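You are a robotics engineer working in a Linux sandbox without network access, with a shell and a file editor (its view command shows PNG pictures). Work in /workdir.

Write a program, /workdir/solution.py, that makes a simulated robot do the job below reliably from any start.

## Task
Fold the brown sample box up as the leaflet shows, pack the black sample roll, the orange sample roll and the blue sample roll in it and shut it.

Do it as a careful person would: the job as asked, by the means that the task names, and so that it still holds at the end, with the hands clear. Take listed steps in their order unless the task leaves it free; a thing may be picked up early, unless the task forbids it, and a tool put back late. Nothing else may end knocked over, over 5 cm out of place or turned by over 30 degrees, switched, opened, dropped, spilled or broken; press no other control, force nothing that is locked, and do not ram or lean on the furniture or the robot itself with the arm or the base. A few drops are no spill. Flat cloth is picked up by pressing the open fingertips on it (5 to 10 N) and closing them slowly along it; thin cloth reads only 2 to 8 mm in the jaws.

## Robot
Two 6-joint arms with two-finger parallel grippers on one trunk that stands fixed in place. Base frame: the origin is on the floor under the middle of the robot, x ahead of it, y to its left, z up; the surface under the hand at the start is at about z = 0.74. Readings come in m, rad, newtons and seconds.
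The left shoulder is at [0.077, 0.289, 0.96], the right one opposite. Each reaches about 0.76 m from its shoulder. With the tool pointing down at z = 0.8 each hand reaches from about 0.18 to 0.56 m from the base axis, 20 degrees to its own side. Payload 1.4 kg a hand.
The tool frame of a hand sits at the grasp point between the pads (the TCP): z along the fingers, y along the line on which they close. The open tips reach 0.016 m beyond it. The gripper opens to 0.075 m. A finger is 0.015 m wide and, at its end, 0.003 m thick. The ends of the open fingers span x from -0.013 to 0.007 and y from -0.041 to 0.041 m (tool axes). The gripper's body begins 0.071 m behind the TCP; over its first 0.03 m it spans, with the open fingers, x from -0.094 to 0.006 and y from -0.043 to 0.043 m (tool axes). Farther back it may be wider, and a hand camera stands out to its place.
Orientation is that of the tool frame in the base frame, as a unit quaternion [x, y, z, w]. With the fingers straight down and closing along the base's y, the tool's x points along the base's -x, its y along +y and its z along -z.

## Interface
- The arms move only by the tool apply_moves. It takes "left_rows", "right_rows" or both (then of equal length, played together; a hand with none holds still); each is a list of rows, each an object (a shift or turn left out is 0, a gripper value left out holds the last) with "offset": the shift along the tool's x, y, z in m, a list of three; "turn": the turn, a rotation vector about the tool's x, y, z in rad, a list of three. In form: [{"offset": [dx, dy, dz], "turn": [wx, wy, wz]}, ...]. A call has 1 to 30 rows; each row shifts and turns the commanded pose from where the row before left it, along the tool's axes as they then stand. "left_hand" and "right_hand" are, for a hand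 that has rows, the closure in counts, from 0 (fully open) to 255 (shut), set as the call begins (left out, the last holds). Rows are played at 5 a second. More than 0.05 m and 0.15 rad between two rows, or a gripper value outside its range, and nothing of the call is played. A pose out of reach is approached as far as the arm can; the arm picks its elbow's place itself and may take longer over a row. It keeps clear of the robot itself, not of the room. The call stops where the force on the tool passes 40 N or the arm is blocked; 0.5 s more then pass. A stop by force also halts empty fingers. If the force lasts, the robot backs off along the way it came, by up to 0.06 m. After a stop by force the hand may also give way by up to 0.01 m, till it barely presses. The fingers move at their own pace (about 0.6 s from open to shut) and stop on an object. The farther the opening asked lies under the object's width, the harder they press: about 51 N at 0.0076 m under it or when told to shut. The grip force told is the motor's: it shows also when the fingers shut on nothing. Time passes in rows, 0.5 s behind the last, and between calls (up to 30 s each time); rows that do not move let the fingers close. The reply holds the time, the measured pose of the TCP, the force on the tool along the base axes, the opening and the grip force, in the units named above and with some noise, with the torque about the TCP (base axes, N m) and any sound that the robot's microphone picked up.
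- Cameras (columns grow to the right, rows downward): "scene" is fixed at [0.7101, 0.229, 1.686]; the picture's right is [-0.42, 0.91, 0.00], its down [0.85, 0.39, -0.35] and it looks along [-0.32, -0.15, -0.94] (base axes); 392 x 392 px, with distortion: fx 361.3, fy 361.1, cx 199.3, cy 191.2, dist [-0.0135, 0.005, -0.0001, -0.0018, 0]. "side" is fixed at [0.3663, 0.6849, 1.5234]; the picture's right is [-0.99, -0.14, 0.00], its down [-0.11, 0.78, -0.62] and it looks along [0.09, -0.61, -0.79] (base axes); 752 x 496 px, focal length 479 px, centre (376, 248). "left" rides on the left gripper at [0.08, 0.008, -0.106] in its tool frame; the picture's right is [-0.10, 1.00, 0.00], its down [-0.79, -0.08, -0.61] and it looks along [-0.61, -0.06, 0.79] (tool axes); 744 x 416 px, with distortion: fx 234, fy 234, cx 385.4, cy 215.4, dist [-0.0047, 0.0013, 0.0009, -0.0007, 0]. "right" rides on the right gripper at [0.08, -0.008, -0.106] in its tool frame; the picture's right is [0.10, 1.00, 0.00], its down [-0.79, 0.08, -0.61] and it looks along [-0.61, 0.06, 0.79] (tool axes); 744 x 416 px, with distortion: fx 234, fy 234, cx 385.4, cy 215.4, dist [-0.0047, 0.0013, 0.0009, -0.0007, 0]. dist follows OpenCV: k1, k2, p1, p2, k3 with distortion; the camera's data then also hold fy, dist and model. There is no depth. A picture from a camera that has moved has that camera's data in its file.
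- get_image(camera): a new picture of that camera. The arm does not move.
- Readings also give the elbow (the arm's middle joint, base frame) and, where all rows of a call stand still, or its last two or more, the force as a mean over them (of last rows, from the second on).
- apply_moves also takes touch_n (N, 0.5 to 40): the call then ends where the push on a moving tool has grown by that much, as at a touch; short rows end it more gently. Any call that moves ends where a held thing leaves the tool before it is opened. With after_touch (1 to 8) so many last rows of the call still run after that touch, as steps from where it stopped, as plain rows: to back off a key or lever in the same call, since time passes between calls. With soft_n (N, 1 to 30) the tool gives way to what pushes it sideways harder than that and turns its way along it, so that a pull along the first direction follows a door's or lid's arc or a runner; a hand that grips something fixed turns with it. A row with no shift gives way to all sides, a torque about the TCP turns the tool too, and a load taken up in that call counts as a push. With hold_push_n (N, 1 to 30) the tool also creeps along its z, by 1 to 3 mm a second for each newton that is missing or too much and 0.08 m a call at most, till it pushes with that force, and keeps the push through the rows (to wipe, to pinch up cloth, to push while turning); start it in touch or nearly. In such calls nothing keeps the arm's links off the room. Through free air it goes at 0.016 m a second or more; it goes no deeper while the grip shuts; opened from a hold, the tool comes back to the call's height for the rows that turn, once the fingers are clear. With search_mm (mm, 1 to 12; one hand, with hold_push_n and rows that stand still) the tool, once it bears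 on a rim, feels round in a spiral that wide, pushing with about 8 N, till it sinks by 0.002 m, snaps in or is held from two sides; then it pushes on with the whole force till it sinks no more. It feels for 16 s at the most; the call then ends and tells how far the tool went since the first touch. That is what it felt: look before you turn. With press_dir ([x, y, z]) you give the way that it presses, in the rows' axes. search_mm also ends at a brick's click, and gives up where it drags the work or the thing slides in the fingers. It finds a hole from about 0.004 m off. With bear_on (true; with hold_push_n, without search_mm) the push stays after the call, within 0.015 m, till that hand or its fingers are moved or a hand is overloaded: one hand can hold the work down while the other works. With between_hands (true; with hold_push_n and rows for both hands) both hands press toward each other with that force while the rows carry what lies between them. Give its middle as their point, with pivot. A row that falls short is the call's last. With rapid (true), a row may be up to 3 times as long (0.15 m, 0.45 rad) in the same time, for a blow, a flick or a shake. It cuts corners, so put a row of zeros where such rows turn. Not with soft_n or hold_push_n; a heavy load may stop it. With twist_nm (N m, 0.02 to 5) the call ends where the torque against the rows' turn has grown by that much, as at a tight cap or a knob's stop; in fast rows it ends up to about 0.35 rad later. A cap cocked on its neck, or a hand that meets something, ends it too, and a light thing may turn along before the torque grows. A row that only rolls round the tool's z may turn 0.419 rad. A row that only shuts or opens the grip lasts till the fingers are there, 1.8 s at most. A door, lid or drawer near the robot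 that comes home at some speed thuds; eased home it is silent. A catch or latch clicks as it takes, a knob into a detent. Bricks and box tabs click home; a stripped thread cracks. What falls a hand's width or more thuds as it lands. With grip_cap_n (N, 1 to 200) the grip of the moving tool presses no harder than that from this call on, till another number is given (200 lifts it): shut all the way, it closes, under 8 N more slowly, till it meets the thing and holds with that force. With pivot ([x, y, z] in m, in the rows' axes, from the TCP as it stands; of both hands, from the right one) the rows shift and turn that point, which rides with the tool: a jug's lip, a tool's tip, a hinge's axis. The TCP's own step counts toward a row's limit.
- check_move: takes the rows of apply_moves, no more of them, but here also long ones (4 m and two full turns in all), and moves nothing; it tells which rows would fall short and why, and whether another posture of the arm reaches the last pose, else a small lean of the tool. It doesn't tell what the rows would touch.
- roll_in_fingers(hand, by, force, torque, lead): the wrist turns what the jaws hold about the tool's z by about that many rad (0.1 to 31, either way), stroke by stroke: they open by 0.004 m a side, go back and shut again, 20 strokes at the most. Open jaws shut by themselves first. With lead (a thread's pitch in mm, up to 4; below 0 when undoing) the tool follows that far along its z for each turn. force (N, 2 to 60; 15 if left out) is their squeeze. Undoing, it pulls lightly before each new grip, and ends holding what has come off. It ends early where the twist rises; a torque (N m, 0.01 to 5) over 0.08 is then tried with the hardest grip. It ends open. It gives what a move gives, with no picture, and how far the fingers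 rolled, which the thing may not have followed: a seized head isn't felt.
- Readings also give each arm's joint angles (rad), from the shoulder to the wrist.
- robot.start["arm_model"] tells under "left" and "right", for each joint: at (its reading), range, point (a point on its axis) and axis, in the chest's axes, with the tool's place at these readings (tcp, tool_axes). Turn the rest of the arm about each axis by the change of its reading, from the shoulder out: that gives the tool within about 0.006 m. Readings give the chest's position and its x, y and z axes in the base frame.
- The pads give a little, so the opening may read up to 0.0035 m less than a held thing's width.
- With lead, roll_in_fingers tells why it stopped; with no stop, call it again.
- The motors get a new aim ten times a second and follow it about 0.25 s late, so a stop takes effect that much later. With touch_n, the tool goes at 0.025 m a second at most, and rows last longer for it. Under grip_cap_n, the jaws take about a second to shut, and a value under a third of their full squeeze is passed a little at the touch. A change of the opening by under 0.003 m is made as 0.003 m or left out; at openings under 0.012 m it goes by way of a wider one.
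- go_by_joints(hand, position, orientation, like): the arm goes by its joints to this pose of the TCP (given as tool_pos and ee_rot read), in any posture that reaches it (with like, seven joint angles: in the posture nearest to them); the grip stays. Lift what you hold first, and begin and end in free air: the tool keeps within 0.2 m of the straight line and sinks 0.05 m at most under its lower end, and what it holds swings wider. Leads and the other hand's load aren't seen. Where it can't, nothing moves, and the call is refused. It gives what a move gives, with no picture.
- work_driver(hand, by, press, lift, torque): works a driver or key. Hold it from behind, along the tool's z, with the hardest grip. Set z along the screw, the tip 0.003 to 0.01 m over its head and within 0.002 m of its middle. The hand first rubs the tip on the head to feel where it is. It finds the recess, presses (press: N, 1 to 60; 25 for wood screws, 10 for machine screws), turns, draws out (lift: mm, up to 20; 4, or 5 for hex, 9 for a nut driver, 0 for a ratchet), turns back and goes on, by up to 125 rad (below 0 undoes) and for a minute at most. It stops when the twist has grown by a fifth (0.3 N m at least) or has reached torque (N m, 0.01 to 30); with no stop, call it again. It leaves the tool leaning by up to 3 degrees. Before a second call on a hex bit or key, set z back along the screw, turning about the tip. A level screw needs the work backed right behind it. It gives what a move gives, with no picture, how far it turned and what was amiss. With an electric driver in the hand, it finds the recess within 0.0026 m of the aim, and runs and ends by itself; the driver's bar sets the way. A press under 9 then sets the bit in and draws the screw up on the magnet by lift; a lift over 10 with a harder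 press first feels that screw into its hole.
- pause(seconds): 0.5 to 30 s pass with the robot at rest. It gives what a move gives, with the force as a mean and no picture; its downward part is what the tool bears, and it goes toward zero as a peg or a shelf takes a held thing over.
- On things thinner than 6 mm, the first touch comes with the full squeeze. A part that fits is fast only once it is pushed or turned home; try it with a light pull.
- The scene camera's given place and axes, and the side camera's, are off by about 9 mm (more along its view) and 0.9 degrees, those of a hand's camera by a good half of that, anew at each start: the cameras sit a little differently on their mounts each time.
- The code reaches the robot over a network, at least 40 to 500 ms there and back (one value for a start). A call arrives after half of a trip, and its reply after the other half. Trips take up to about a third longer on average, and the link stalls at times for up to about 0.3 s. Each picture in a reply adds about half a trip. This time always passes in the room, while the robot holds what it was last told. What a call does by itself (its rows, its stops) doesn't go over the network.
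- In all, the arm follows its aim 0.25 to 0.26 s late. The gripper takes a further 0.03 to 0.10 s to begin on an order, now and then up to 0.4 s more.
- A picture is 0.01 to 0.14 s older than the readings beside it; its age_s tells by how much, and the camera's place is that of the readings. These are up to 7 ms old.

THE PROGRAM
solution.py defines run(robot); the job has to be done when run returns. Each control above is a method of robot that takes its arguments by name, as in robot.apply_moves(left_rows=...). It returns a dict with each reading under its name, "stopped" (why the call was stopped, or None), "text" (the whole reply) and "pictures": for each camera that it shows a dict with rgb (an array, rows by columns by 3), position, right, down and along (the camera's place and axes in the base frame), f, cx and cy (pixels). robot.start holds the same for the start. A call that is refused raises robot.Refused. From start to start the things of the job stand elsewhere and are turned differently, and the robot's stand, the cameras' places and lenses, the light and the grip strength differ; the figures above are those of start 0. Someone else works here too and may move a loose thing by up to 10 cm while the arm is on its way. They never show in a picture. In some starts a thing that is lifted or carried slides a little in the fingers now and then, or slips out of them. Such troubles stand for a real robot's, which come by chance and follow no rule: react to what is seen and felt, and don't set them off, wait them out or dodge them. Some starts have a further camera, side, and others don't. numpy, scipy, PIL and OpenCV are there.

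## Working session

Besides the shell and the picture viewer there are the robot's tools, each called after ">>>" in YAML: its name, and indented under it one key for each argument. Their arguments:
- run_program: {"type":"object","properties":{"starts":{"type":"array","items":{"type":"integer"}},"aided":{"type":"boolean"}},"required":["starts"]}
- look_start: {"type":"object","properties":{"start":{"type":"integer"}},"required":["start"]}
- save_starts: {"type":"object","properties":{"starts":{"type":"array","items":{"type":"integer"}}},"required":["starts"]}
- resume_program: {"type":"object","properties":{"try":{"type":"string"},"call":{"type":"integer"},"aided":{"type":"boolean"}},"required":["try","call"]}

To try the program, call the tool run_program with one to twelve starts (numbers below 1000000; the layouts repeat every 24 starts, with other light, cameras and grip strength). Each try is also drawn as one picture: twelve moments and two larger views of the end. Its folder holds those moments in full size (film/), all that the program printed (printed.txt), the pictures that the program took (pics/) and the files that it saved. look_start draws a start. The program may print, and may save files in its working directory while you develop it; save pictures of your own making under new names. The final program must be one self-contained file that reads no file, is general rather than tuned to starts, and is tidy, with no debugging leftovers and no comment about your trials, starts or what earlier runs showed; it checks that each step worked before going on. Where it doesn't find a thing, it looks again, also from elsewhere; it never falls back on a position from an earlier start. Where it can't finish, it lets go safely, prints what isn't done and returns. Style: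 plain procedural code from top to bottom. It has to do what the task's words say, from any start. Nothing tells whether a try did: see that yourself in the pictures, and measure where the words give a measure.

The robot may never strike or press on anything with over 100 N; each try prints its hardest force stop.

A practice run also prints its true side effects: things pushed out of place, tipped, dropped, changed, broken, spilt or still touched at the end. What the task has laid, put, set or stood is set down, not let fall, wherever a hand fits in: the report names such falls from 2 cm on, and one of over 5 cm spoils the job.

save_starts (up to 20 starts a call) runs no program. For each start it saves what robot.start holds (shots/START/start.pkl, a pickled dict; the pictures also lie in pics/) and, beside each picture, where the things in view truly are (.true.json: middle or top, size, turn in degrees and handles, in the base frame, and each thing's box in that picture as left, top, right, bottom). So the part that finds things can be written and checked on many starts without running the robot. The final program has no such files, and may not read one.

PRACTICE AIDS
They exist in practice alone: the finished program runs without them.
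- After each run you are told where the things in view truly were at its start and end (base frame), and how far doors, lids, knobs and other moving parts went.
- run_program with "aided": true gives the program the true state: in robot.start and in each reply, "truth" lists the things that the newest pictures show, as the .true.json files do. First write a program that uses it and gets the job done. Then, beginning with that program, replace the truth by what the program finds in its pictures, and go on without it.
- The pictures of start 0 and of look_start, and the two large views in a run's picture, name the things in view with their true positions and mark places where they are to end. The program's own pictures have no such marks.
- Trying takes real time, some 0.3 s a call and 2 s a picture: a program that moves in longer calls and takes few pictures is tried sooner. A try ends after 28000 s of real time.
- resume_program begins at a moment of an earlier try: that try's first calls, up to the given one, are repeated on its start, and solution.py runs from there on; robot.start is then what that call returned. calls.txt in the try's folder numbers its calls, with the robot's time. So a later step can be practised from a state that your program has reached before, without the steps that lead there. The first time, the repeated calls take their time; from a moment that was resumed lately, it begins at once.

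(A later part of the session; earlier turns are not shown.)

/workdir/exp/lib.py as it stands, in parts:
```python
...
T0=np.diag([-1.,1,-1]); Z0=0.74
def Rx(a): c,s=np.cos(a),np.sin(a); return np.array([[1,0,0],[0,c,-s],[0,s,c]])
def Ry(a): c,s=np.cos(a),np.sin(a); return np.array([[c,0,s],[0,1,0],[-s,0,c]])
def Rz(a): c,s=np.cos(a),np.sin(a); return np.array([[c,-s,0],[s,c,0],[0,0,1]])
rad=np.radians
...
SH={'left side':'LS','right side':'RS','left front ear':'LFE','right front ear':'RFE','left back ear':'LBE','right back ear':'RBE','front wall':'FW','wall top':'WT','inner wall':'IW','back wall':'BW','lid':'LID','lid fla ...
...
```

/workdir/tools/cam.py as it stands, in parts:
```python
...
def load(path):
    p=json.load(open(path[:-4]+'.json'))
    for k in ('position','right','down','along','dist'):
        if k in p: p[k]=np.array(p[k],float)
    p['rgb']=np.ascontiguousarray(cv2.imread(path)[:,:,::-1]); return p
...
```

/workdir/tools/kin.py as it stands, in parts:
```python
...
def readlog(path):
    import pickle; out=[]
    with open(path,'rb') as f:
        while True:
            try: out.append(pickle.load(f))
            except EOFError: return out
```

>>> run_program:
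  starts: [16]
  aided: true

```text
start 16: the program ran to its end; ended at 15 s after 11 calls; force stops 0; side effects: sample box left front ear is still touched; picture: runs/022_start16/film.png
truly, at the start (base frame, m): brown sample box middle [0.401, 0.112, 0.741], turned 2.0 degrees; black sample roll middle [0.259, -0.205, 0.752], turned -180.0 degrees; brown sample box inside top [0.401, 0.114, 0.743], turned 2.0 degrees; orange sample roll middle [0.545, -0.114, 0.752], turned 149.0 degrees; blue sample roll middle [0.496, -0.197, 0.752], turned -14.0 degrees; brown sample box left side middle [0.301, 0.109, 0.741], turned to 0.0 degrees (shut 90.0, open 0.0); brown sample box left front ear middle [0.305, 0.003, 0.741], turned to 0.0 degrees (shut 90.0, open 0.0); brown sample box left back ear middle [0.298, 0.214, 0.741], turned to 0.0 degrees (shut 90.0, open 0.0); brown sample box front wall middle [0.405, 0.007, 0.741], turned to -0.0 degrees (shut 90.0, open 0.0); brown sample box inner wall middle [0.406, -0.038, 0.741], turned to 0.0 degrees (shut 90.0, open 0.0); brown sample box wall top middle [0.406, -0.016, 0.741], turned to 0.0 degrees (shut 90.0, open 0.0); brown sample box back wall middle [0.398, 0.218, 0.741], turned to -0.0 degrees (shut 90.0, open 0.0); brown sample box right side middle [0.502, 0.116, 0.741], turned to 0.0 degrees (shut 90.0, open 0.0); brown sample box right front ear middle [0.505, 0.009, 0.741], turned to 0.0 degrees (shut 90.0, open 0.0); brown sample box left lid wing middle [0.303, 0.318, 0.741], turned to 0.0 degrees (shut 90.0, open 0.0); brown sample box right back ear middle [0.498, 0.221, 0.741], turned to 0.0 degrees (shut 90.0, open 0.0)
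truly, at the end (base frame, m): brown sample box middle [0.403, 0.118, 0.742], turned 2.0 degrees; black sample roll middle [0.259, -0.205, 0.752], turned -180.0 degrees; brown sample box inside top [0.403, 0.119, 0.743], turned 2.0 degrees; orange sample roll middle [0.545, -0.114, 0.752], turned 149.0 degrees; blue sample roll middle [0.496, -0.197, 0.752], turned -14.0 degrees; brown sample box left front ear middle [0.306, 0.008, 0.741], turned to -0.1 degrees (shut 90.0, open 0.0); brown sample box front wall middle [0.406, 0.012, 0.742], turned to 0.0 degrees (shut 90.0, open 0.0); brown sample box wall top middle [0.407, -0.011, 0.742], turned to -0.0 degrees (shut 90.0, open 0.0); brown sample box inner wall middle [0.408, -0.033, 0.742], turned to -0.0 degrees (shut 90.0, open 0.0); brown sample box left side middle [0.302, 0.114, 0.742], turned to 0.0 degrees (shut 90.0, open 0.0); brown sample box right front ear middle [0.507, 0.014, 0.742], turned to 0.0 degrees (shut 90.0, open 0.0); brown sample box left back ear middle [0.299, 0.219, 0.742], turned to -0.0 degrees (shut 90.0, open 0.0); brown sample box right side middle [0.503, 0.121, 0.742], turned to -0.0 degrees (shut 90.0, open 0.0); brown sample box back wall middle [0.399, 0.223, 0.742], turned to -0.0 degrees (shut 90.0, open 0.0); brown sample box right back ear middle [0.499, 0.226, 0.742], turned to -0.0 degrees (shut 90.0, open 0.0); brown sample box left lid wing middle [0.304, 0.323, 0.742], turned to 0.0 degrees (shut 90.0, open 0.0)
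truly, parts that move: brown sample box left side turns from 90 (shut) to 0 (open) degrees: 0 at the start, 0 to 0.2 on the way, 0 at the end; brown sample box left front ear turns from 90 (shut) to 0 (open) degrees: 0 at the start, -0.1 to 0 on the way, -0.1 at the end; brown sample box left back ear turns from 90 (shut) to 0 (open) degrees: 0 at the start, 0 to 0 on the way, -0 at the end; brown sample box front wall turns from 90 (shut) to 0 (open) degrees: -0 at the start, -0 to -0 on the way, 0 at the end; brown sample box inner wall turns from 90 (shut) to 0 (open) degrees: 0 at the start, 0 to 0 on the way, -0 at the end; brown sample box wall top turns from 90 (shut) to 0 (open) degrees: 0 at the start, 0 to 0 on the way, -0 at the end; brown sample box back wall turns from 90 (shut) to 0 (open) degrees: -0 at the start, -0 to -0 on the way, -0 at the end; brown sample box right side turns from 90 (shut) to 0 (open) degrees: 0 at the start, 0 to 0 on the way, -0 at the end
over       t4 L[-96,-104,11] e[1,0,2] F[-1,0,1]  box[0,0,1],2,0
press      t7 L[-97,-104,5] e[3,-12,45] F[0,1,20]  box[0,0,2],2,0
sq0.0 15   t14 L[-94,-123,4] e[6,-29,43] F[-1,0,18]  box[2,6,2],2,0
a10 w0.0 -0.1 0.0
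```

```bash
cd /workdir; cat tools/cam.py; cat runs/019_start16/pics/003_left.json; python - <<'E'
import pickle,cv2,numpy as np
s=pickle.load(open('shots/16/start.pkl','rb'))
print(s.keys()); print({k:(v if k!='rgb' else v.shape) for k,v in s['pictures']['left'].items()}); print(s['text'][:1500])
im=cv2.imread('runs/019_start16/pics/003_left.png')[::-1,::-1]
cv2.imwrite('v/a.png',cv2.resize(im[100:270,250:480],None,fx=5,fy=5,interpolation=cv2.INTER_CUBIC))
E
```

```text
import json,numpy as np,cv2
def load(path):
    p=json.load(open(path[:-4]+'.json'))
    for k in ('position','right','down','along','dist'):
        if k in p: p[k]=np.array(p[k],float)
    p['rgb']=np.ascontiguousarray(cv2.imread(path)[:,:,::-1]); return p
def proj(p,X):
    d=X-p['position']; x=d@p['right'];y=d@p['down'];z=d@p['along']; x=x/z;y=y/z
    k=p.get('dist',np.zeros(5)); r2=x*x+y*y; f=1+k[0]*r2+k[1]*r2*r2
    xd=x*f+2*k[2]*x*y+k[3]*(r2+2*x*x); yd=y*f+k[2]*(r2+2*y*y)+2*k[3]*x*y
    return np.stack([p['f']*xd+p['cx'],p.get('fy',p['f'])*yd+p['cy']],-1)
{"position": [0.5034, 0.1964, 0.9072], "right": [0.9972, -0.0603, -0.0434], "down": [-0.0214, -0.7925, 0.6095], "along": [-0.0712, -0.6069, -0.7916], "f": 234.0, "cx": 385.4, "cy": 215.4, "fy": 234.0, "dist": [-0.0047, 0.0013, 0.0009, -0.0007, 0], "model": "radial", "age_s": 0.11}dict_keys(['stopped', 'text', 't', 'left_tool_pos', 'left_ee_rot', 'left_contact_force', 'left_moment', 'left_opening', 'left_grasp_force', 'left_joint angles', 'left_elbow', 'right_tool_pos', 'right_ee_rot', 'right_contact_force', 'right_moment', 'right_opening', 'right_grasp_force', 'right_joint angles', 'right_elbow', 'chest position', 'chest axes', 'pictures', 'arm_model'])
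{'position': array([0.1843, 0.0735, 1.097 ]), 'right': array([ 0.0999,  0.9949, -0.0175]), 'down': array([ 0.7902, -0.0686,  0.609 ]), 'along': array([ 0.6046, -0.0747, -0.793 ]), 'f': 234.0, 'cx': 385.4, 'cy': 215.4, 'fy': 234.0, 'dist': array([-0.0047,  0.0013,  0.0009, -0.0007,  0.    ]), 'model': 'radial', 'age_s': 0.105, 'rgb': (416, 744, 3)}
t: 0.0
left_tool_pos: [0.2636, 0.0644, 0.9905]
left_ee_rot: [0.002, 1.0, -0.009, -0.003]
left_contact_force: [0.7, 0.0, 0.2]
left_moment: [-0.01, -0.01, 0.02]
left_opening: 0.0751
left_grasp_force: 0.3
left_joint angles: [0.752, 0.262, 0.0, 1.487, 1.384, 1.555, 0.75]
left_elbow: [0.1239, 0.2399, 1.215]
right_tool_pos: [0.3289, -0.2192, 0.9525]
right_ee_rot: [0.0, 1.0, 0.004, 0.003]
right_contact_force: [0.1, 0.5, -0.5]
right_moment: [-0.02, 0.0, 0.02]
right_opening: 0.0751
right_grasp_force: 0.0
right_joint angles: [0.25, 0.192, 0.0, 1.723, 1.22, 1.564, 0.25]
right_elbow: [0.1281, -0.2828, 1.219]
chest position: [0.0003, 0.0001, 0.96]
chest axes: [[1.0, -0.0002, 0.0], [0.0002, 1.0, 0.0], [0.0, 0.0, 1.0]]
```

View /workdir/v/a.png

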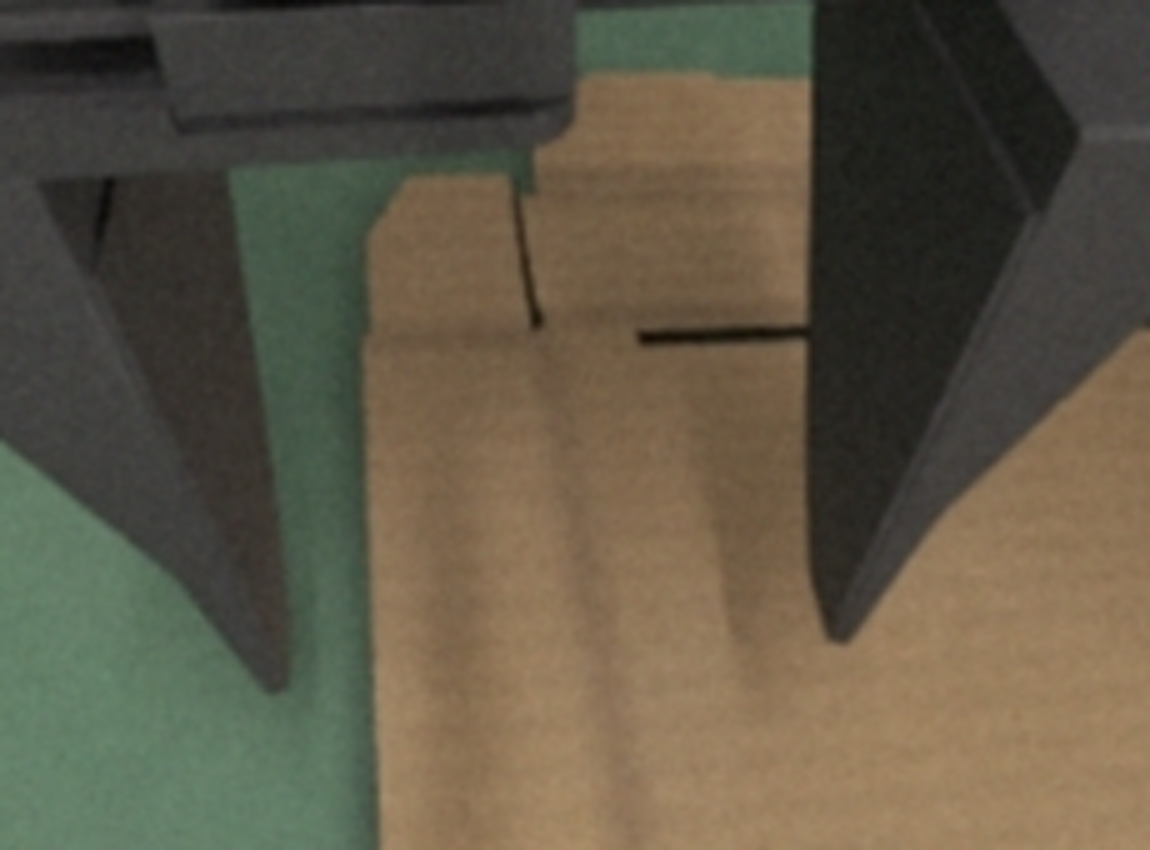

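```bash
cd /workdir; cat > /tmp/c.py <<'E'
import sys,json,pickle,numpy as np,cv2
sys.path.insert(0,'tools'); from cam import *
P=json.load(open('tools/poses.json'))
out=[]
for s in range(40):
    st=pickle.load(open(f'shots/{s}/start.pkl','rb'))
    x,y,a=P[str(s)] if isinstance(P,dict) else P[s]
    row=[]
    for c in ('scene','left','right'):
        p=st['pictures'][c]; im=cv2.blur(p['rgb'].astype(np.float32),(5,5))+1
        la=np.log(im[...,0]/im[...,1]); lb=np.log(im[...,1]/im[...,2]); v=im.mean(2)
        card=(la>0.13)&(lb>0.2)&(v>60); gr=(la<-0.1)&(lb>0.1)&(v>50)
        g=(v>40)&(v<90); g[:300]=False; g[:,:280]=False; g[:,460:]=False
        m=lambda k:(np.median(la[k]),np.median(lb[k]),np.median(v[k])) if k.sum()>50 else (np.nan,)*3
        row.append(m(card)+m(gr)+m(g))
    out.append(row)
out=np.array(out); np.set_printoptions(precision=2,suppress=True,linewidth=200)
for i,c in enumerate(('scene','left','right')):
    print(c); print(np.nanpercentile(out[:,i],[0,10,50,90,100],axis=0))
I=[cv2.resize(pickle.load(open(f'shots/{s}/start.pkl','rb'))['pictures']['left']['rgb'][::-1,::-1,::-1],None,fx=.4,fy=.4,interpolation=cv2.INTER_AREA) for s in range(24)]
cv2.imwrite('v/a.png',np.vstack([np.hstack(I[i:i+4]) for i in range(0,24,4)]))
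E
python /tmp/c.py 2>&1 | grep -v Warn
```

```text
scene
[[  0.13   0.21  85.31  -0.35   0.11  67.17  -0.34  -0.08  51.12]
 [  0.15   0.24 107.71  -0.29   0.13  94.76  -0.25  -0.02  55.  ]
 [  0.19   0.29 127.03  -0.21   0.18 108.8    0.     0.07  77.16]
 [  0.22   0.33 147.8   -0.17   0.24 125.1    0.1    0.19  86.21]
 [  0.27   0.35 157.92  -0.13   0.26 128.41   0.15   0.27  87.51]]
left
[[  0.13   0.21  89.35  -0.32   0.11  80.76  -0.06  -0.07  45.64]
 [  0.15   0.23 112.03  -0.27   0.13  93.32  -0.03  -0.05  49.34]
 [  0.18   0.28 130.88  -0.22   0.18 106.5    0.02   0.02  55.67]
 [  0.22   0.33 155.13  -0.18   0.24 129.62   0.06   0.08  66.36]
 [  0.24   0.35 161.79  -0.16   0.26 141.09   0.09   0.12  70.99]]
right
[[  0.14   0.21  95.05  -0.31   0.11  74.08  -0.07  -0.08  45.21]
 [  0.15   0.24 113.73  -0.25   0.13  83.05  -0.03  -0.03  49.  ]
 [  0.19   0.28 128.08  -0.21   0.17  95.61   0.02   0.03  52.65]
 [  0.24   0.34 154.73  -0.16   0.25 119.75   0.09   0.08  59.39]
 [  0.37   0.37 163.03  -0.12   0.26 126.36   0.13   0.16  63.04]]
```

View /workdir/v/a.png

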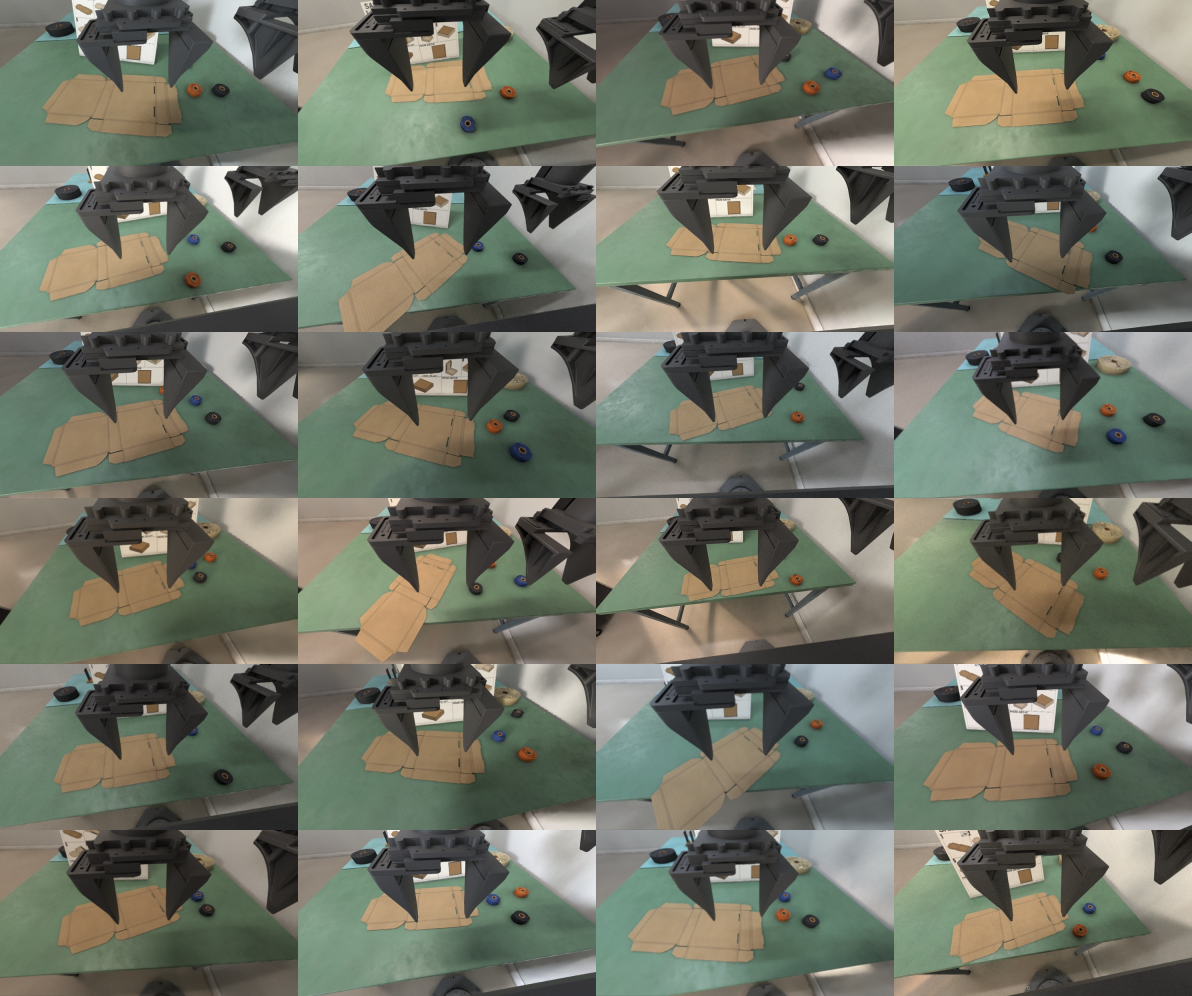

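```bash
cd /workdir; cat > exp/see.py <<'E'

# ---------------------------------------------------------------- model of the box
CARD=0.003
def mirrored(pts): return [(-u,v) for u,v in pts[::-1]]
def across(pts): return pts+mirrored(pts)
SIDE=[(.0815,-.0832),(.1198,-.0832),(.1198,.0832),(.0815,.0832)]
FEAR=[(.085,-.0832),(.085,-.1325),(.1085,-.1325),(.118,-.114),(.118,-.0832)]
BEAR=[(.118,.0832),(.118,.109),(.1085,.1285),(.085,.1285),(.085,.0832)]
WING=[(.077,.1295),(.085,.132),(.093,.138),(.1015,.1505),(.107,.164),(.107,.2697),(.077,.280)]
TAB=[(.029,-.169),(.029,-.172),(.061,-.172),(.061,-.169)]
# name: parent, point on the hinge, hinge axis, convex pieces
PANELS={'floor':(None,None,None,[across([(.0815,-.0866),(.0815,.0866)])]),
 'RS':('floor',(.0815,0),(0,-1),[SIDE]),'LS':('floor',(-.0815,0),(0,1),[mirrored(SIDE)]),
 'RFE':('RS',(0,-.0832),(-1,0),[FEAR]),'LFE':('LS',(0,-.0832),(-1,0),[mirrored(FEAR)]),
 'RBE':('RS',(0,.0832),(1,0),[BEAR]),'LBE':('LS',(0,.0832),(1,0),[mirrored(BEAR)]),
 'FW':('floor',(0,-.0866),(-1,0),[across([(.083,-.1247),(.083,-.0866)])]),
 'WT':('FW',(0,-.1247),(-1,0),[across([(.080,-.1315),(.080,-.1247)])]),
 'IW':('WT',(0,-.1315),(-1,0),[across([(.076,-.169),(.079,-.1315)]),TAB,mirrored(TAB)]),
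 'BW':('floor',(0,.0866),(1,0),[across([(.0815,.0866),(.0815,.1244)])]),
 'LID':('BW',(0,.1244),(1,0),[across([(.077,.1244),(.077,.2875)])]),
 'FL':('LID',(0,.2875),(1,0),[across([(.072,.2875),(.061,.3175)])]),
 'RW':('LID',(.077,0),(0,-1),[WING]),'LW':('LID',(-.077,0),(0,1),[mirrored(WING)])}
def frames(A):
    F={}
    for k,(par,pt,ax,_) in PANELS.items():
        if par is None: F[k]=(np.zeros(3),np.eye(3)); continue
        c=np.array([*pt,CARD/2]); R=(Rx(rad(A.get(k,0))*ax[0]) if ax[0] else Ry(rad(A.get(k,0))*ax[1])); p0,R0=F[par]
        F[k]=(p0+R0@(c-R@c),R0@R)
    return F
def at(A,k,p): o,R=frames(A)[k]; return o+np.asarray(p)@R.T
def rim_points():
    out={}
    for k,(_,_,_,pieces) in PANELS.items():
        P=[];D=[]
        for poly in pieces:
            poly=np.array(poly)
            for a,b in zip(poly,np.roll(poly,-1,0)):
                L=np.linalg.norm(b-a); n=int(L/0.005)
                for t in (np.arange(n)+.5)/max(n,1):
                    for z in (0,CARD): P.append([*(a+t*(b-a)),z]); D.append([*((b-a)/L),0])
        out[k]=(np.array(P),np.array(D))
    return out
RIM=rim_points()
def project(cam,X):
    d=np.asarray(X)-cam['position']; z=np.maximum(d@cam['along'],0.01); x=d@cam['right']/z; y=d@cam['down']/z
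    k=cam.get('dist',np.zeros(5)); r2=np.minimum(x*x+y*y,4); f=1+k[0]*r2+k[1]*r2*r2
    return np.stack([cam['f']*(x*f+2*k[2]*x*y+k[3]*(r2+2*x*x))+cam['cx'],cam.get('fy',cam['f'])*(y*f+k[2]*(r2+2*y*y)+2*k[3]*x*y)+cam['cy']],-1)
def ray(cam,px):
    K=np.array([[cam['f'],0,cam['cx']],[0,cam.get('fy',cam['f']),cam['cy']],[0,0,1.]])
    n=cv2.undistortPoints(np.array(px,float).reshape(-1,1,2),K,np.array(cam.get('dist',np.zeros(5)),float)).reshape(-1,2)
    return n[:,:1]*cam['right']+n[:,1:]*cam['down']+cam['along']
def fill(mask,cam,X,val=1,k=1):
    X=np.asarray(X); z=(X-cam['position'])@cam['along']-0.015
    if z.max()<=0: return
    if z.min()<0: X=np.array([a for a,s in zip(X,z) if s>0]+[a+(b-a)*s/(s-t) for a,s in zip(X,z) if s>0 for b,t in zip(X,z) if t<=0])
    q=(project(cam,X)+.5)*k-.5
    cv2.fillConvexPoly(mask,cv2.convexHull(np.clip(q*16,-3e5,3e5).astype(np.int32)),val,shift=4)
def silhouette(cam,box,A,k=1,names=PANELS):
    h,w=cam['rgb'].shape[:2]; m=np.zeros((h*k,w*k),np.uint8); F=frames(A)
    for n in names:
        o,R=F[n]
        for poly in PANELS[n][3]: fill(m,cam,box[0]+(o+np.array([(u,v,z) for u,v in poly for z in (0,CARD)])@R.T)@box[1].T,1,k)
    return m
def sample(im,q): return cv2.remap(im,q[...,0].astype(np.float32),q[...,1].astype(np.float32),cv2.INTER_LINEAR,borderMode=cv2.BORDER_CONSTANT)
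def colours(cam,white=(1,1,1)):
    im=cv2.GaussianBlur(cam['rgb'].astype(np.float32),(0,0),0.8)/np.float32(white)+2
    a=np.log(im[...,0]/im[...,1]); b=np.log(im[...,1]/im[...,2]); v=im.mean(2)
    card=np.clip((a-.03)/.08,0,1)*np.clip((b-.08)/.08,0,1)*np.clip((v-35)/15,0,1)*np.clip((.45-a)/.1,0,1)
    green=np.clip((-a-.05)/.08,0,1)*np.clip((b+.05)/.08,0,1)
    return card,green,im[...,0]-im[...,1]
def moved(box,A,free,x):
    return (box[0]+x[:3],Rot.from_rotvec(x[3:6]).as_matrix()@box[1]),{**A,**{k:A.get(k,0)+np.degrees(t) for k,t in zip(free,x[6:])}}
def fit(views,box,A,free={},sd=(.02,.02,.02,.08,.08,.1),reach=(40,25,14,8,5,4,3),dbg=None):
    "views: (camera, card, green, redness, hidden); free: hinge -> doubt in degrees"
    x=np.zeros(6+len(free)); prior=np.diag(1/np.r_[sd,rad(list(free.values()))])
    def points(x,sel):
        b,a=moved(box,A,free,x); F=frames(a)
        return b[0]+np.vstack([F[k][0]+RIM[k][0]@F[k][1].T for k in PANELS])[sel]@b[1].T
    for L in reach:
        b,a=moved(box,A,free,x); F=frames(a); X=points(x,slice(None)); D=np.vstack([RIM[k][1]@F[k][1].T for k in PANELS])@b[1].T
        obs=[]; tried=0
        for cam,card,green,red,hidden in views:
            m=silhouette(cam,b,a,2).astype(np.float32); q=project(cam,X); t=project(cam,X+D*.001)-q; ln=np.linalg.norm(t,axis=1); n=t[:,::-1]*[1,-1]/(ln[:,None]+1e-9)
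            s=sample(m,2*(q[:,None]+np.array([-2.5,-.9,.9,2.5])[:,None]*n[:,None])+.5)
            fwd=(s[:,0]>.9)&(s[:,1]>.9)&(s[:,2:].sum(1)<.3); bwd=(s[:,3]>.9)&(s[:,2]>.9)&(s[:,:2].sum(1)<.3); n[bwd]*=-1
            h,w=card.shape
            ok=(fwd|bwd)&((X-cam['position'])@cam['along']>.03)&(q>3).all(1)&(q<[w-4,h-4]).all(1)&(ln>.08)&(sample(hidden,q[:,None])[:,0]<.5)
            i=np.flatnonzero(ok); tried+=len(i)
            if not len(i): continue
            o=np.arange(-L-4,L+5); line=q[i,None]+o[:,None]*n[i,None]; free_=1-sample(hidden,line)
            c=sample(card,line)*free_; g=sample(green,line)*free_; r=sample(red,line)
            sc=(c[:,:-8]+c[:,1:-7]+c[:,2:-6])*(g[:,6:-2]+g[:,7:-1]+g[:,8:])/9; grad=r[:,3:-5]-r[:,5:-3]
            val=np.where(sc>.3,grad*(1-.4*np.abs(o[4:-4])/L),0); j=val.argmax(1); k=np.arange(len(i)); good=val[k,j]>0
            gr=np.maximum(r[:,:-2]-r[:,2:],0)[k[:,None],j[:,None]+np.arange(1,6)]**2+1e-9
            d=o[j+4]+(gr*np.arange(-2,3)).sum(1)/gr.sum(1)
            i,d=i[good],d[good]; obs.append((cam,i,n[i],q[i]+d[:,None]*n[i],np.minimum(1,np.sqrt(ln[i]*5/4))))
        found=sum(len(o[1]) for o in obs)
        if found<12: return None
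        def res(x):
            X=points(x,slice(None)); return np.concatenate([((project(cam,X[i])-e)*n).sum(1) for cam,i,n,e,_ in obs])
        w0=np.concatenate([o[4] for o in obs]); r=res(x); J=np.array([(res(x+d*1e-5)-r)/1e-5 for d in np.eye(len(x))]).T; dx=np.zeros(len(x))
        for c in (L,L/2,L/4,L/4):
            w=w0/np.sqrt(1+((r+J@dx)/c)**2)/(L/2)
            H=np.vstack([J*w[:,None],prior]); dx=np.linalg.lstsq(H,-np.r_[r*w,prior@x],rcond=None)[0]
        x=x+dx; r=r+J@dx
    b,a=moved(box,A,free,x)
    if dbg is not None: dbg+=obs
    return {'box':b,'A':a,'found':int((np.abs(r)<1.5).sum()),'tried':tried,'rms':float(np.sqrt(np.mean(np.minimum(r*r,4)))),'sd':np.sqrt(np.diag(np.linalg.inv(H.T@H)))}
# ---------------------------------------------------------------- the gripper in its own camera
FINGER=[(.006,0,.016),(-.005,0,.016),(.006,.0025,.016),(-.005,.0025,.016),(.007,.008,-.014),(.008,.026,-.056),(.008,0,-.056),(-.052,0,-.032),(-.052,.012,-.032),(-.052,.026,-.056),(-.052,0,-.056)]
BODY=[(x,y,z) for x in (-.094,.008) for y in (-.045,.045) for z in (-.056,-.16)]
def gripper_mask(cam,pose,w,grow=3):
    m=np.zeros(cam['rgb'].shape[:2],np.uint8); p,R=pose
    for s in (1,-1): fill(m,cam,p+np.array([(x,s*(y+w/2),z) for x,y,z in FINGER])@R.T)
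    fill(m,cam,p+np.array(BODY)@R.T)
    return cv2.dilate(m,np.ones((2*grow+1,)*2,np.uint8)) if grow else m
def find_tips(cam,pose,w):
    "shift of the fingers (tool axes) against where the camera's given place puts them, and the camera's white"
    p,R=pose; im=cam['rgb'].astype(np.float32)
    core=cv2.erode(gripper_mask(cam,pose,w,0),np.ones((25,25),np.uint8))>0; grey=np.median(im[core],0); white=grey/grey.mean()
    im=cv2.GaussianBlur(im/white,(0,0),0.7); light=im.mean(2)+2*(im.max(2)-im.min(2))
    tips=np.array([(.006,s*(w/2+.00125),.016) for s in (1,-1)]); q=project(cam,p+tips@R.T); seen=[]
    for x0,y0 in np.round(q).astype(int):
        win=light[y0-30:y0+41,x0-30:x0+31]; dark=np.percentile(win[55:],15); best=None
        for rnd in range(2):
            thr=(dark+np.median(win[:15]))/2 if best is None else (np.median(win[best[1]+4:best[1]+8,best[0]-1:best[0]+2])+np.median(win[max(best[1]-6,0):max(best[1]-2,1),max(best[0]-4,0):best[0]+5]))/2
            big=cv2.resize(win,None,fx=4,fy=4,interpolation=cv2.INTER_CUBIC)<thr
            n,lab=cv2.connectedComponents(cv2.morphologyEx(big.astype(np.uint8),cv2.MORPH_OPEN,np.ones((5,5),np.uint8)))
            cnt=np.bincount(lab[-40:].ravel()); cnt[0]=0
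            if not cnt.any(): return None
            ys,xs=np.nonzero(lab==cnt.argmax()); y=ys.min(); x=xs[(ys>=y+2)&(ys<y+8)].mean(); best=(int(x/4),int(y/4))
        seen.append((x0-30+(x+.5)/4-.5,y0-30+y/4-.5))
    d=np.zeros(3); seen=np.array(seen)
    for _ in range(4):
        f=lambda d:(project(cam,p+(tips+d)@R.T)-seen).ravel(); r=f(d)
        d=d-np.linalg.lstsq(np.array([(f(d+e*1e-5)-r)/1e-5 for e in np.eye(3)]).T,r,rcond=None)[0]
    return d,white,np.abs(f(d)).max(),seen
E
cat > tools/L.py <<'E'
import sys,json,pickle,glob,os
sys.path.insert(0,'/workdir/tools')
exec(open('/workdir/exp/lib.py').read()); exec(open('/workdir/exp/see.py').read())
from cam import load
from kin import readlog
def start(s): return pickle.load(open(f'/workdir/shots/{s}/start.pkl','rb'))
def rpose(r,h): return np.array(r[h+'_tool_pos']),Rot.from_quat(r[h+'_ee_rot']).as_matrix()
POSES=json.load(open('/workdir/tools/poses.json'))
def truebox(s):
    x,y,a=POSES[str(s)] if isinstance(POSES,dict) else POSES[s]; return np.array([x,y,Z0]),Rz(a)
def outline(im,m,col):
    k=im.shape[0]/m.shape[0]; m=cv2.resize(m.astype(np.float32),im.shape[1::-1])>.5
    cv2.drawContours(im,cv2.findContours(m.astype(np.uint8),cv2.RETR_LIST,cv2.CHAIN_APPROX_NONE)[0],-1,col,1)
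def tile(I,c,name='a'):
    while len(I)%c: I.append(0*I[0])
    cv2.imwrite(f'/workdir/v/{name}.png',np.vstack([np.hstack(I[i:i+c]) for i in range(0,len(I),c)]))
E
cat > /tmp/c.py <<'E'
exec(open('/workdir/tools/L.py').read())
D=[];I=[]
for s in range(40):
    st=start(s)
    for h in ('left','right'):
        cam=st['pictures'][h]; po=rpose(st,h); r=find_tips(cam,po,st[h+'_opening'])
        if r is None: print(s,h,None); continue
        D.append(np.r_[r[0]*1000,r[2]])
        if s in (3,16):
            im=cv2.resize(cam['rgb'][:,:,::-1],None,fx=2,fy=2); outline(im,gripper_mask(cam,(po[0]+po[1]@r[0],po[1]),st[h+'_opening'],0),(0,0,255))
            I.append(im[330:,380:1160][::-1,::-1])
D=np.array(D); print(D.round(1).T); print(np.median(D,0),D.std(0)); tile(I,2)
E
python /tmp/c.py
```

```text
27 right None
[[ -2.2   1.5   1.1  -2.5  -6.8  28.2   2.9   6.6  -2.6  -7.    3.1   1.8  -2.2  12.    6.    1.3  -1.8  -9.   15.8   2.3  -2.1   5.4  -5.1  -2.1   2.7   5.7  15.8   2.1  -3.    2.9  -2.5  -1.1
    0.5   3.4  -4.3  18.2   7.6   8.7  -0.8  -5.4   2.1  -4.1   5.   -7.2  -7.4  -1.4  -0.2  -4.4   8.6  -3.1   1.5  -6.3  11.2  -3.5  -4.1   7.2   2.7   4.2  -0.5   9.3  -1.5   6.4  -2.1   3.2
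   -2.1   3.8   2.3   1.8   1.6  -1.4  -1.7   0.2  -3.4   4.    5.6  -1.6  -0.4   3.2  -2.7]
 [ -6.2   0.5   4.3  -0.7   3.1  -3.3  -7.7  -7.8  -3.2  -1.6   1.9  -3.    0.2  -1.1   1.6  -3.8   4.3  -5.   -6.   -4.4  -1.3  -2.9  -4.   -3.3  -0.1   1.   -6.3  -5.9   5.2  -1.   -3.5  -3.6
   -2.7  -0.3  -0.7   3.2   2.5  -0.4  -2.8   6.4   1.   -1.6   0.5   0.1   2.3  -2.3  -0.1  -2.4   1.9  -1.7  -1.2  -1.1   9.7   4.   -4.5  -2.5  -0.6   4.   -5.8  -6.6  -5.4  -3.6  -0.2   3.
   -3.2  -5.8  -7.4   2.    7.3  -1.4  -4.   -0.3  -1.5  -2.1  -1.2  -3.4   0.6   4.   -1.9]
 [  2.2  37.8  -8.1  -4.6  -2.8 -27.9  -1.2   1.7   6.2   4.9  -5.2  -3.5  -8.7 -13.5   1.   -1.2  -2.3  28.5  -7.5  -5.1  -3.4  -1.7   7.6   4.9  -0.9  -6.4 -11.6   3.9   1.6  -8.1   3.7  -1.8
    8.1  -7.9   5.7 -27.9  -5.7 -15.6  -4.3   0.8   0.4  -5.6   9.    1.6   5.4   4.1  -4.8   4.6  -6.6  10.4  11.9   6.9 -19.3   0.4  -1.1  -0.2   1.8   0.1  -6.   -5.3  -6.7  -5.5  -2.4   1.9
   -4.9  -0.3  -7.4  -8.4   0.9  -0.7   1.5  -0.4  -1.5  -9.9 -11.5  -1.1  -5.5  15.4   0.7]
 [  0.9   1.1   0.1   0.    0.1  10.1   0.2  11.9   0.5   0.1   0.9   0.9   0.8   4.3   0.2   0.    0.2  19.1  14.8   0.3   0.6   0.2   0.5   0.8   0.2   0.3  10.1   0.4   0.4   1.5   0.3   0.
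    0.2   0.    0.2   8.5   0.3   0.4   0.3   0.1   0.4   0.   16.5   0.1   0.2   0.1   0.3   0.5   0.2   0.1  18.5   0.    5.6   0.3   0.2   0.2   0.1   0.    0.2   0.7   0.5   0.1   0.2   0.1
    0.2   0.1   0.2   0.2   0.1   0.4   0.1   0.    0.2   0.1   0.5   0.1   0.4   9.2   0.1]]
[ 1.0921 -1.3438 -1.184   0.2263] [6.1819 3.562  9.2524 4.3278]
```

View /workdir/v/a.png

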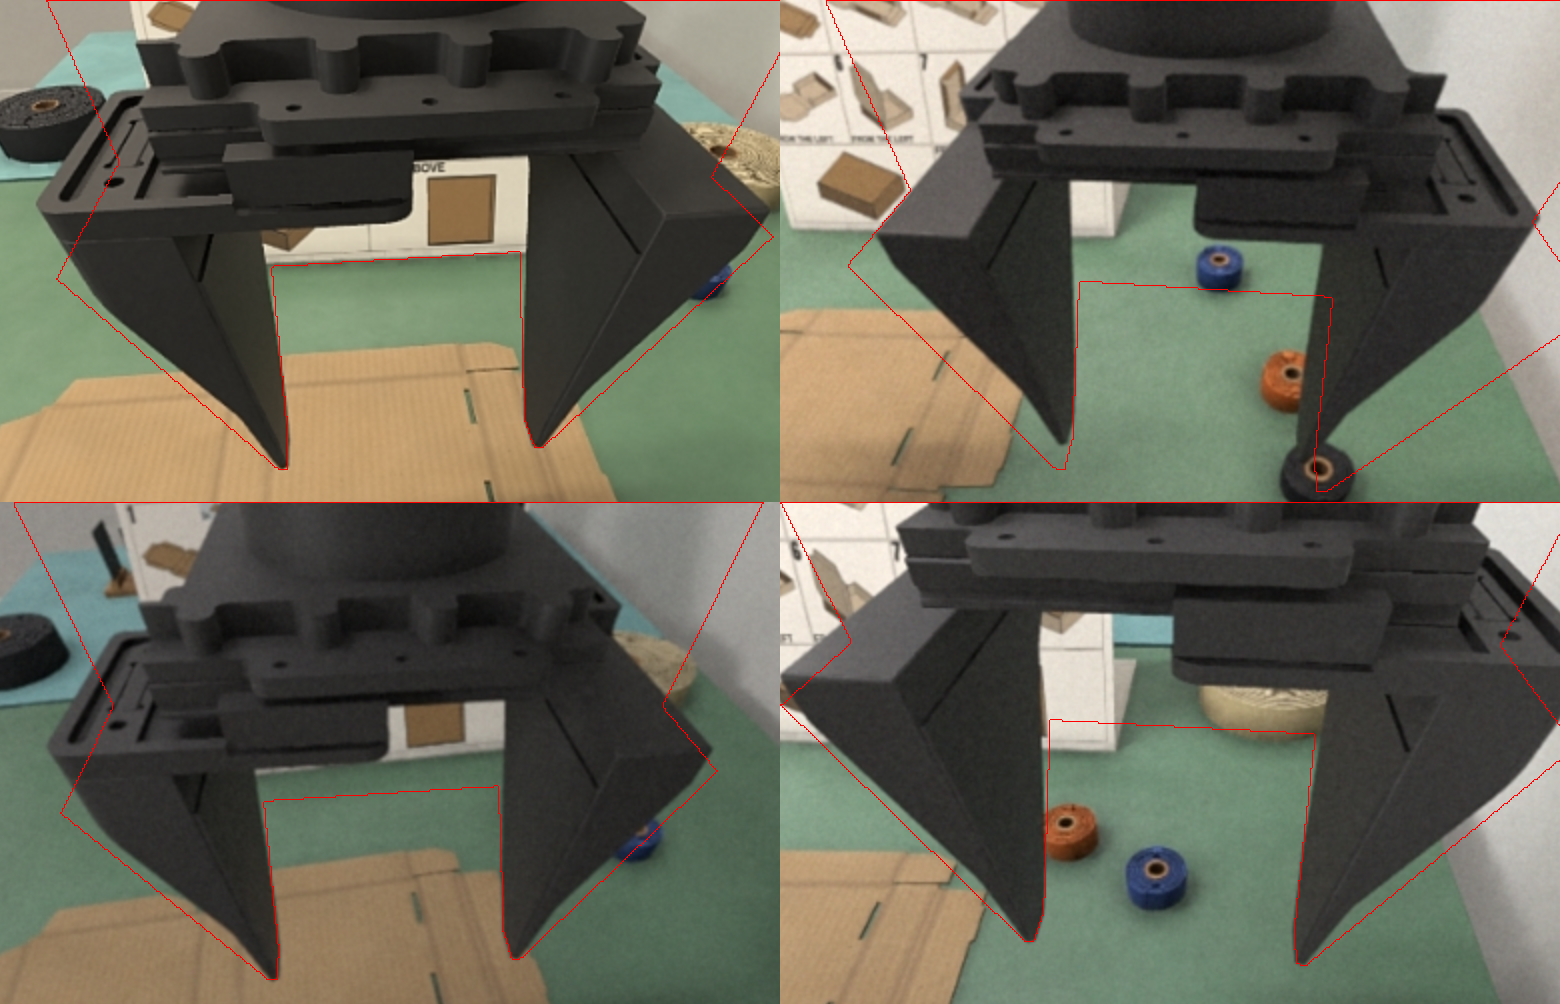

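```bash
cd /workdir; sed -i 's/for z in (-.056,-.16)\]/for z in (-.067,-.16)]/' exp/see.py; cat >> tools/L.py <<'E'
def rundir(n): return sorted(glob.glob(f'/workdir/runs/{n:03d}_*'))[0]
def runpics(n,cams=('left','right')):
    "(name, hand, cam, reply, cmd, truth) for each hand picture of a run"
    d=rundir(n); log=readlog(d+'/log.pkl'); th={}; T=[]
    for r,c in log:
        tr=r.get('truth') or []; tr=tr['things'] if isinstance(tr,dict) else tr
        th={**th,**{t['name'].replace('brown sample box','').strip():t for t in tr}}; T.append(th)
    last=0
    for f in sorted(glob.glob(d+'/pics/*.png')):
        h=f[:-4].split('_')[-1]
        if h not in cams or '/000_' in f: continue
        cam=load(f); off=np.array([.08,.008 if h=='left' else -.008,-.106])
        e=[np.linalg.norm(rpose(r,h)[0]+rpose(r,h)[1]@off-cam['position'])+(0 if 'age' in r['text'] or 'icture' in r['text'] else .0003)+(1 if i<=last else 0)+i*1e-6 for i,(r,c) in enumerate(log)]
        last=i=int(np.argmin(e)); yield f.split('/')[-1][:-4],h,cam,log[i][0],log[i][1],T[i]
def thbox(th): return np.r_[th['']['centre'][:2],Z0],Rz(rad(th['']['yaw']))
def thA(th): return {SH[k]:t['now'] for k,t in th.items() if k in SH}
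def ypr(R):
    M=R@T0; return np.degrees([np.arctan2(-M[0,1],M[1,1]),-np.arctan2(-M[2,0],M[2,2]),np.arcsin(M[2,1])])
E
cat > tools/true.py <<'E'
exec(open('/workdir/tools/L.py').read())
n=int(sys.argv[1]); cal={}; I=[]
for name,h,cam,r,cmd,th in runpics(n):
    po=rpose(r,h); w=r[h+'_opening']
    if h not in cal: cal[h]=find_tips(cam,po,w); print('tips',cal[h][0]*1000,cal[h][2])
    d,white=cal[h][:2]; pt=(po[0]+po[1]@d,po[1]); A=thA(th); tb=thbox(th); t0=time.time(); dbg=[]
    f=fit([(cam,*colours(cam,white),gripper_mask(cam,pt,w).astype(np.float32))],tb,A,dbg=dbg)
    if f is None: print(name,None); continue
    c,B=f['box']; tips=[B.T@(pt[0]+pt[1]@[0,s*w/2,.016]-c)*1000 for s in (-1,1)]
    rd=tb[1].T@(po[0]+po[1]@[0,0,.016]-tb[0])*1000
    print(name,'w%.1f'%(w*1000),'tips',tips[0].round(1),tips[1].round(1),'err',((tips[0]+tips[1])/2-rd).round(1),'ypr',ypr(B.T@po[1]).round(1),'read',ypr(tb[1].T@po[1]).round(1),f['found'],f['tried'],'%.2f'%f['rms'],'%.1fs'%(time.time()-t0))
    im=cam['rgb'][:,:,::-1].copy(); outline(im,silhouette(cam,f['box'],f['A']),(0,0,255))
    for e in dbg[0][3]: cv2.circle(im,tuple(np.round(e).astype(int)),1,(255,255,0),-1)
    I.append(im[::-1,::-1])
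tile(I[:4],2)
E
python tools/true.py 20; python tools/true.py 22; python tools/true.py 19
```

```text
tips [-1.4611 -2.4595  8.6736] 0.3659475542746691
003_left w75.1 tips [56.4  5.8 55.2] [131.4   4.4  52.4] err [2.8 6.3 1.7] ypr [-91.1  -2.3  -2.2] read [-89.9   0.2  -0.6] 157 174 0.21 0.1s
009_left w58.6 tips [60.7  6.4  4.9] [119.2   5.2   2.1] err [3.2 7.2 7.1] ypr [-91.2  -3.9  -2.7] read [-89.7  -1.   -1.1] 83 102 0.19 0.1s
014_left w37.7 tips [63.2  5.8  7. ] [100.1   4.4  14.4] err [7.2 8.3 9.9] ypr [-92.1  -3.1  11.3] read [-90.2  -0.2  11.6] 52 56 0.12 0.1s
019_left w74.8 tips [38.3 11.4 40.2] [110.4   7.8  59.8] err [ 2.6  7.9 -0.6] ypr [-92.9  -6.3  15.2] read [-90.6  -3.1  17.1] 107 125 0.30 0.1s
022_left w74.8 tips [55.1  6.3 54.1] [129.8   4.2  51.4] err [2.4 5.2 1.9] ypr [-91.6  -2.6  -2.1] read [-89.9  -0.1  -0.6] 158 170 0.17 0.1s
028_left w58.3 tips [61.3  4.9  4.6] [119.5   3.2   2. ] err [3.7 8.4 6.9] ypr [-91.6  -3.9  -2.6] read [-90.7  -1.   -1. ] 80 95 0.16 0.1s
033_left w29.6 tips [60.3  4.   6.8] [89.4  2.6 12.2] err [6.1 8.3 9.2] ypr [-92.7  -3.4  10.5] read [-91.4  -0.7  11.1] 54 57 0.12 0.1s
037_left w75.1 tips [37.4  7.2 51.3] [111.4   3.1  63.4] err [2.1 7.7 0. ] ypr [-93.2  -4.5   9.3] read [-91.1  -1.5  11.2] 118 141 0.22 0.1s
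040_left w75.1 tips [55.9  5.7 53.6] [130.9   3.8  50.9] err [2.1 5.4 1.6] ypr [-91.5  -2.4  -2. ] read [-89.8   0.2  -0.4] 156 170 0.19 0.1s
046_left w53.4 tips [66.1  4.2  5.1] [119.4   2.7   2.7] err [3.6 8.  8.7] ypr [-91.6  -3.9  -2.7] read [-90.5  -1.   -1.3] 86 93 0.14 0.1s
052_left w32.8 tips [67.3  4.3  7.3] [99.6  2.7 13.1] err [ 9.   6.6 14.6] ypr [-92.8  -3.9  10.2] read [-91.4  -1.2  10. ] 55 59 0.19 0.1s
056_left w75.1 tips [40.2 10.5 40.5] [113.4   6.3  56.9] err [ 2.2  6.2 -0.3] ypr [-93.2  -6.3  12.6] read [-91.   -3.2  14.6] 105 124 0.18 0.1s
tips [12.2978 -4.6753  1.7639] 12.568608247882338
004_left w75.1 tips [-106.6 -130.8   48.2] [-104.5  -55.9   53.8] err [-7.6  9.5  6. ] ypr [-1.6 -1.1  4.3] read [-0.3 -0.8  1.2] 121 132 0.42 0.1s
008_left w74.8 tips [-105.6 -132.5   13.6] [-103.7  -57.8   18.2] err [-8.   9.2 10.9] ypr [-1.4 -1.2  3.5] read [-0.2 -0.7  0.5] 101 112 0.31 0.1s
012_left w0.0 tips [-103.8 -118.6   12. ] [-103.8 -118.6   12. ] err [-7.8  9.8  8. ] ypr [-1.6 -0.2 -4.6] read [-0.3 -0.1 -7.6] 81 83 0.28 0.1s
013_left w0.0 tips [-103.8 -118.7   12.2] [-103.8 -118.7   12.2] err [-7.8  9.7  8.2] ypr [-1.6 -0.2 -4.7] read [-0.3 -0.1 -7.6] 81 83 0.27 0.1s
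tips [-0.8813 -3.152   9.0392] 0.43795914687370896
003_left w69.9 tips [60.1 10.4 49. ] [129.8   9.1  44. ] err [1.5 6.9 1.3] ypr [-91.1  -3.   -4.1] read [-89.9  -0.4  -2.4] 157 169 0.17 0.1s
007_left w69.6 tips [62.6  8.3  7.2] [132.    7.4   1.9] err [1.5 8.  4.5] ypr [-90.8  -3.1  -4.3] read [-89.6  -0.3  -2.7] 130 134 0.14 0.1s
010_left w69.6 tips [53.9  9.1  9.8] [122.9   5.5   1.8] err [-9.9  9.1  4.7] ypr [-93.   -2.8  -6.6] read [-89.6  -0.   -4.9] 90 131 0.16 0.1s
013_left w69.9 tips [45.  10.5  4.6] [114.7   5.7   1.9] err [-13.6   9.4   3.9] ypr [-93.9  -2.9  -2.2] read [-90.3   0.   -0.5] 51 53 0.20 0.1s
019_left w74.5 tips [33.2 14.9 53.5] [107.   12.1  63.4] err [-6.5  8.7  0.1] ypr [-92.2  -4.    7.6] read [-89.2  -0.9   9.7] 88 109 0.23 0.1s
022_left w69.9 tips [60.4  6.8 50.7] [129.8   4.8  42.3] err [-0.3  6.5 -0.1] ypr [-91.6  -2.8  -6.9] read [-89.9  -0.2  -4.9] 152 161 0.18 0.1s
026_left w69.6 tips [65.   4.9  9.8] [134.1   3.2   1.7] err [1.2 5.9 4.7] ypr [-91.4  -2.8  -6.7] read [-89.6  -0.   -4.9] 129 133 0.19 0.1s
029_left w26.4 tips [92.5  4.7  4.2] [118.8   3.8   1.9] err [2.1 7.5 4.1] ypr [-91.9  -2.3  -5. ] read [-90.    0.5  -3.2] 82 85 0.18 0.1s
032_left w17.4 tips [95.1  5.   4.5] [112.5   4.5   4.5] err [1.9 9.6 3.4] ypr [-91.9  -2.6   0. ] read [-90.8   0.2   1.7] 74 78 0.11 0.1s
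035_left w75.1 tips [73.2  9.3 58.3] [148.3   7.7  58.5] err [2.1 8.6 0.3] ypr [-91.3  -3.4   0.2] read [-89.8  -0.6   1.9] 166 182 0.22 0.1s
039_left w69.9 tips [62.8 12.6 49.2] [132.7  10.9  47.9] err [1.4 8.6 1. ] ypr [-91.4  -3.3  -1.1] read [-90.   -0.6   0.8] 158 176 0.22 0.1s
042_left w69.9 tips [61.2 10.2  4.5] [131.    8.2   1.7] err [ 2.7 10.5  3.7] ypr [-91.7  -2.8  -2.3] read [-90.3   0.   -0.5] 125 131 0.12 0.1s
046_left w54.8 tips [63.8  9.   4.5] [118.6   7.4   2.1] err [1.8 7.6 4. ] ypr [-91.8  -2.7  -2.5] read [-90.1   0.2  -0.8] 86 92 0.14 0.1s
049_left w41.2 tips [65.2 10.2  5.8] [106.2   8.7  10.1] err [2.6 8.2 4.2] ypr [-92.   -2.5   6. ] read [-90.    0.5   7.1] 62 69 0.19 0.1s
054_left w74.5 tips [41.4 13.8 53.1] [115.2  12.1  63.2] err [ 1.7  8.1 -0.2] ypr [-91.4  -4.    7.8] read [-89.2  -0.9   9.7] 133 157 0.30 0.1s
```

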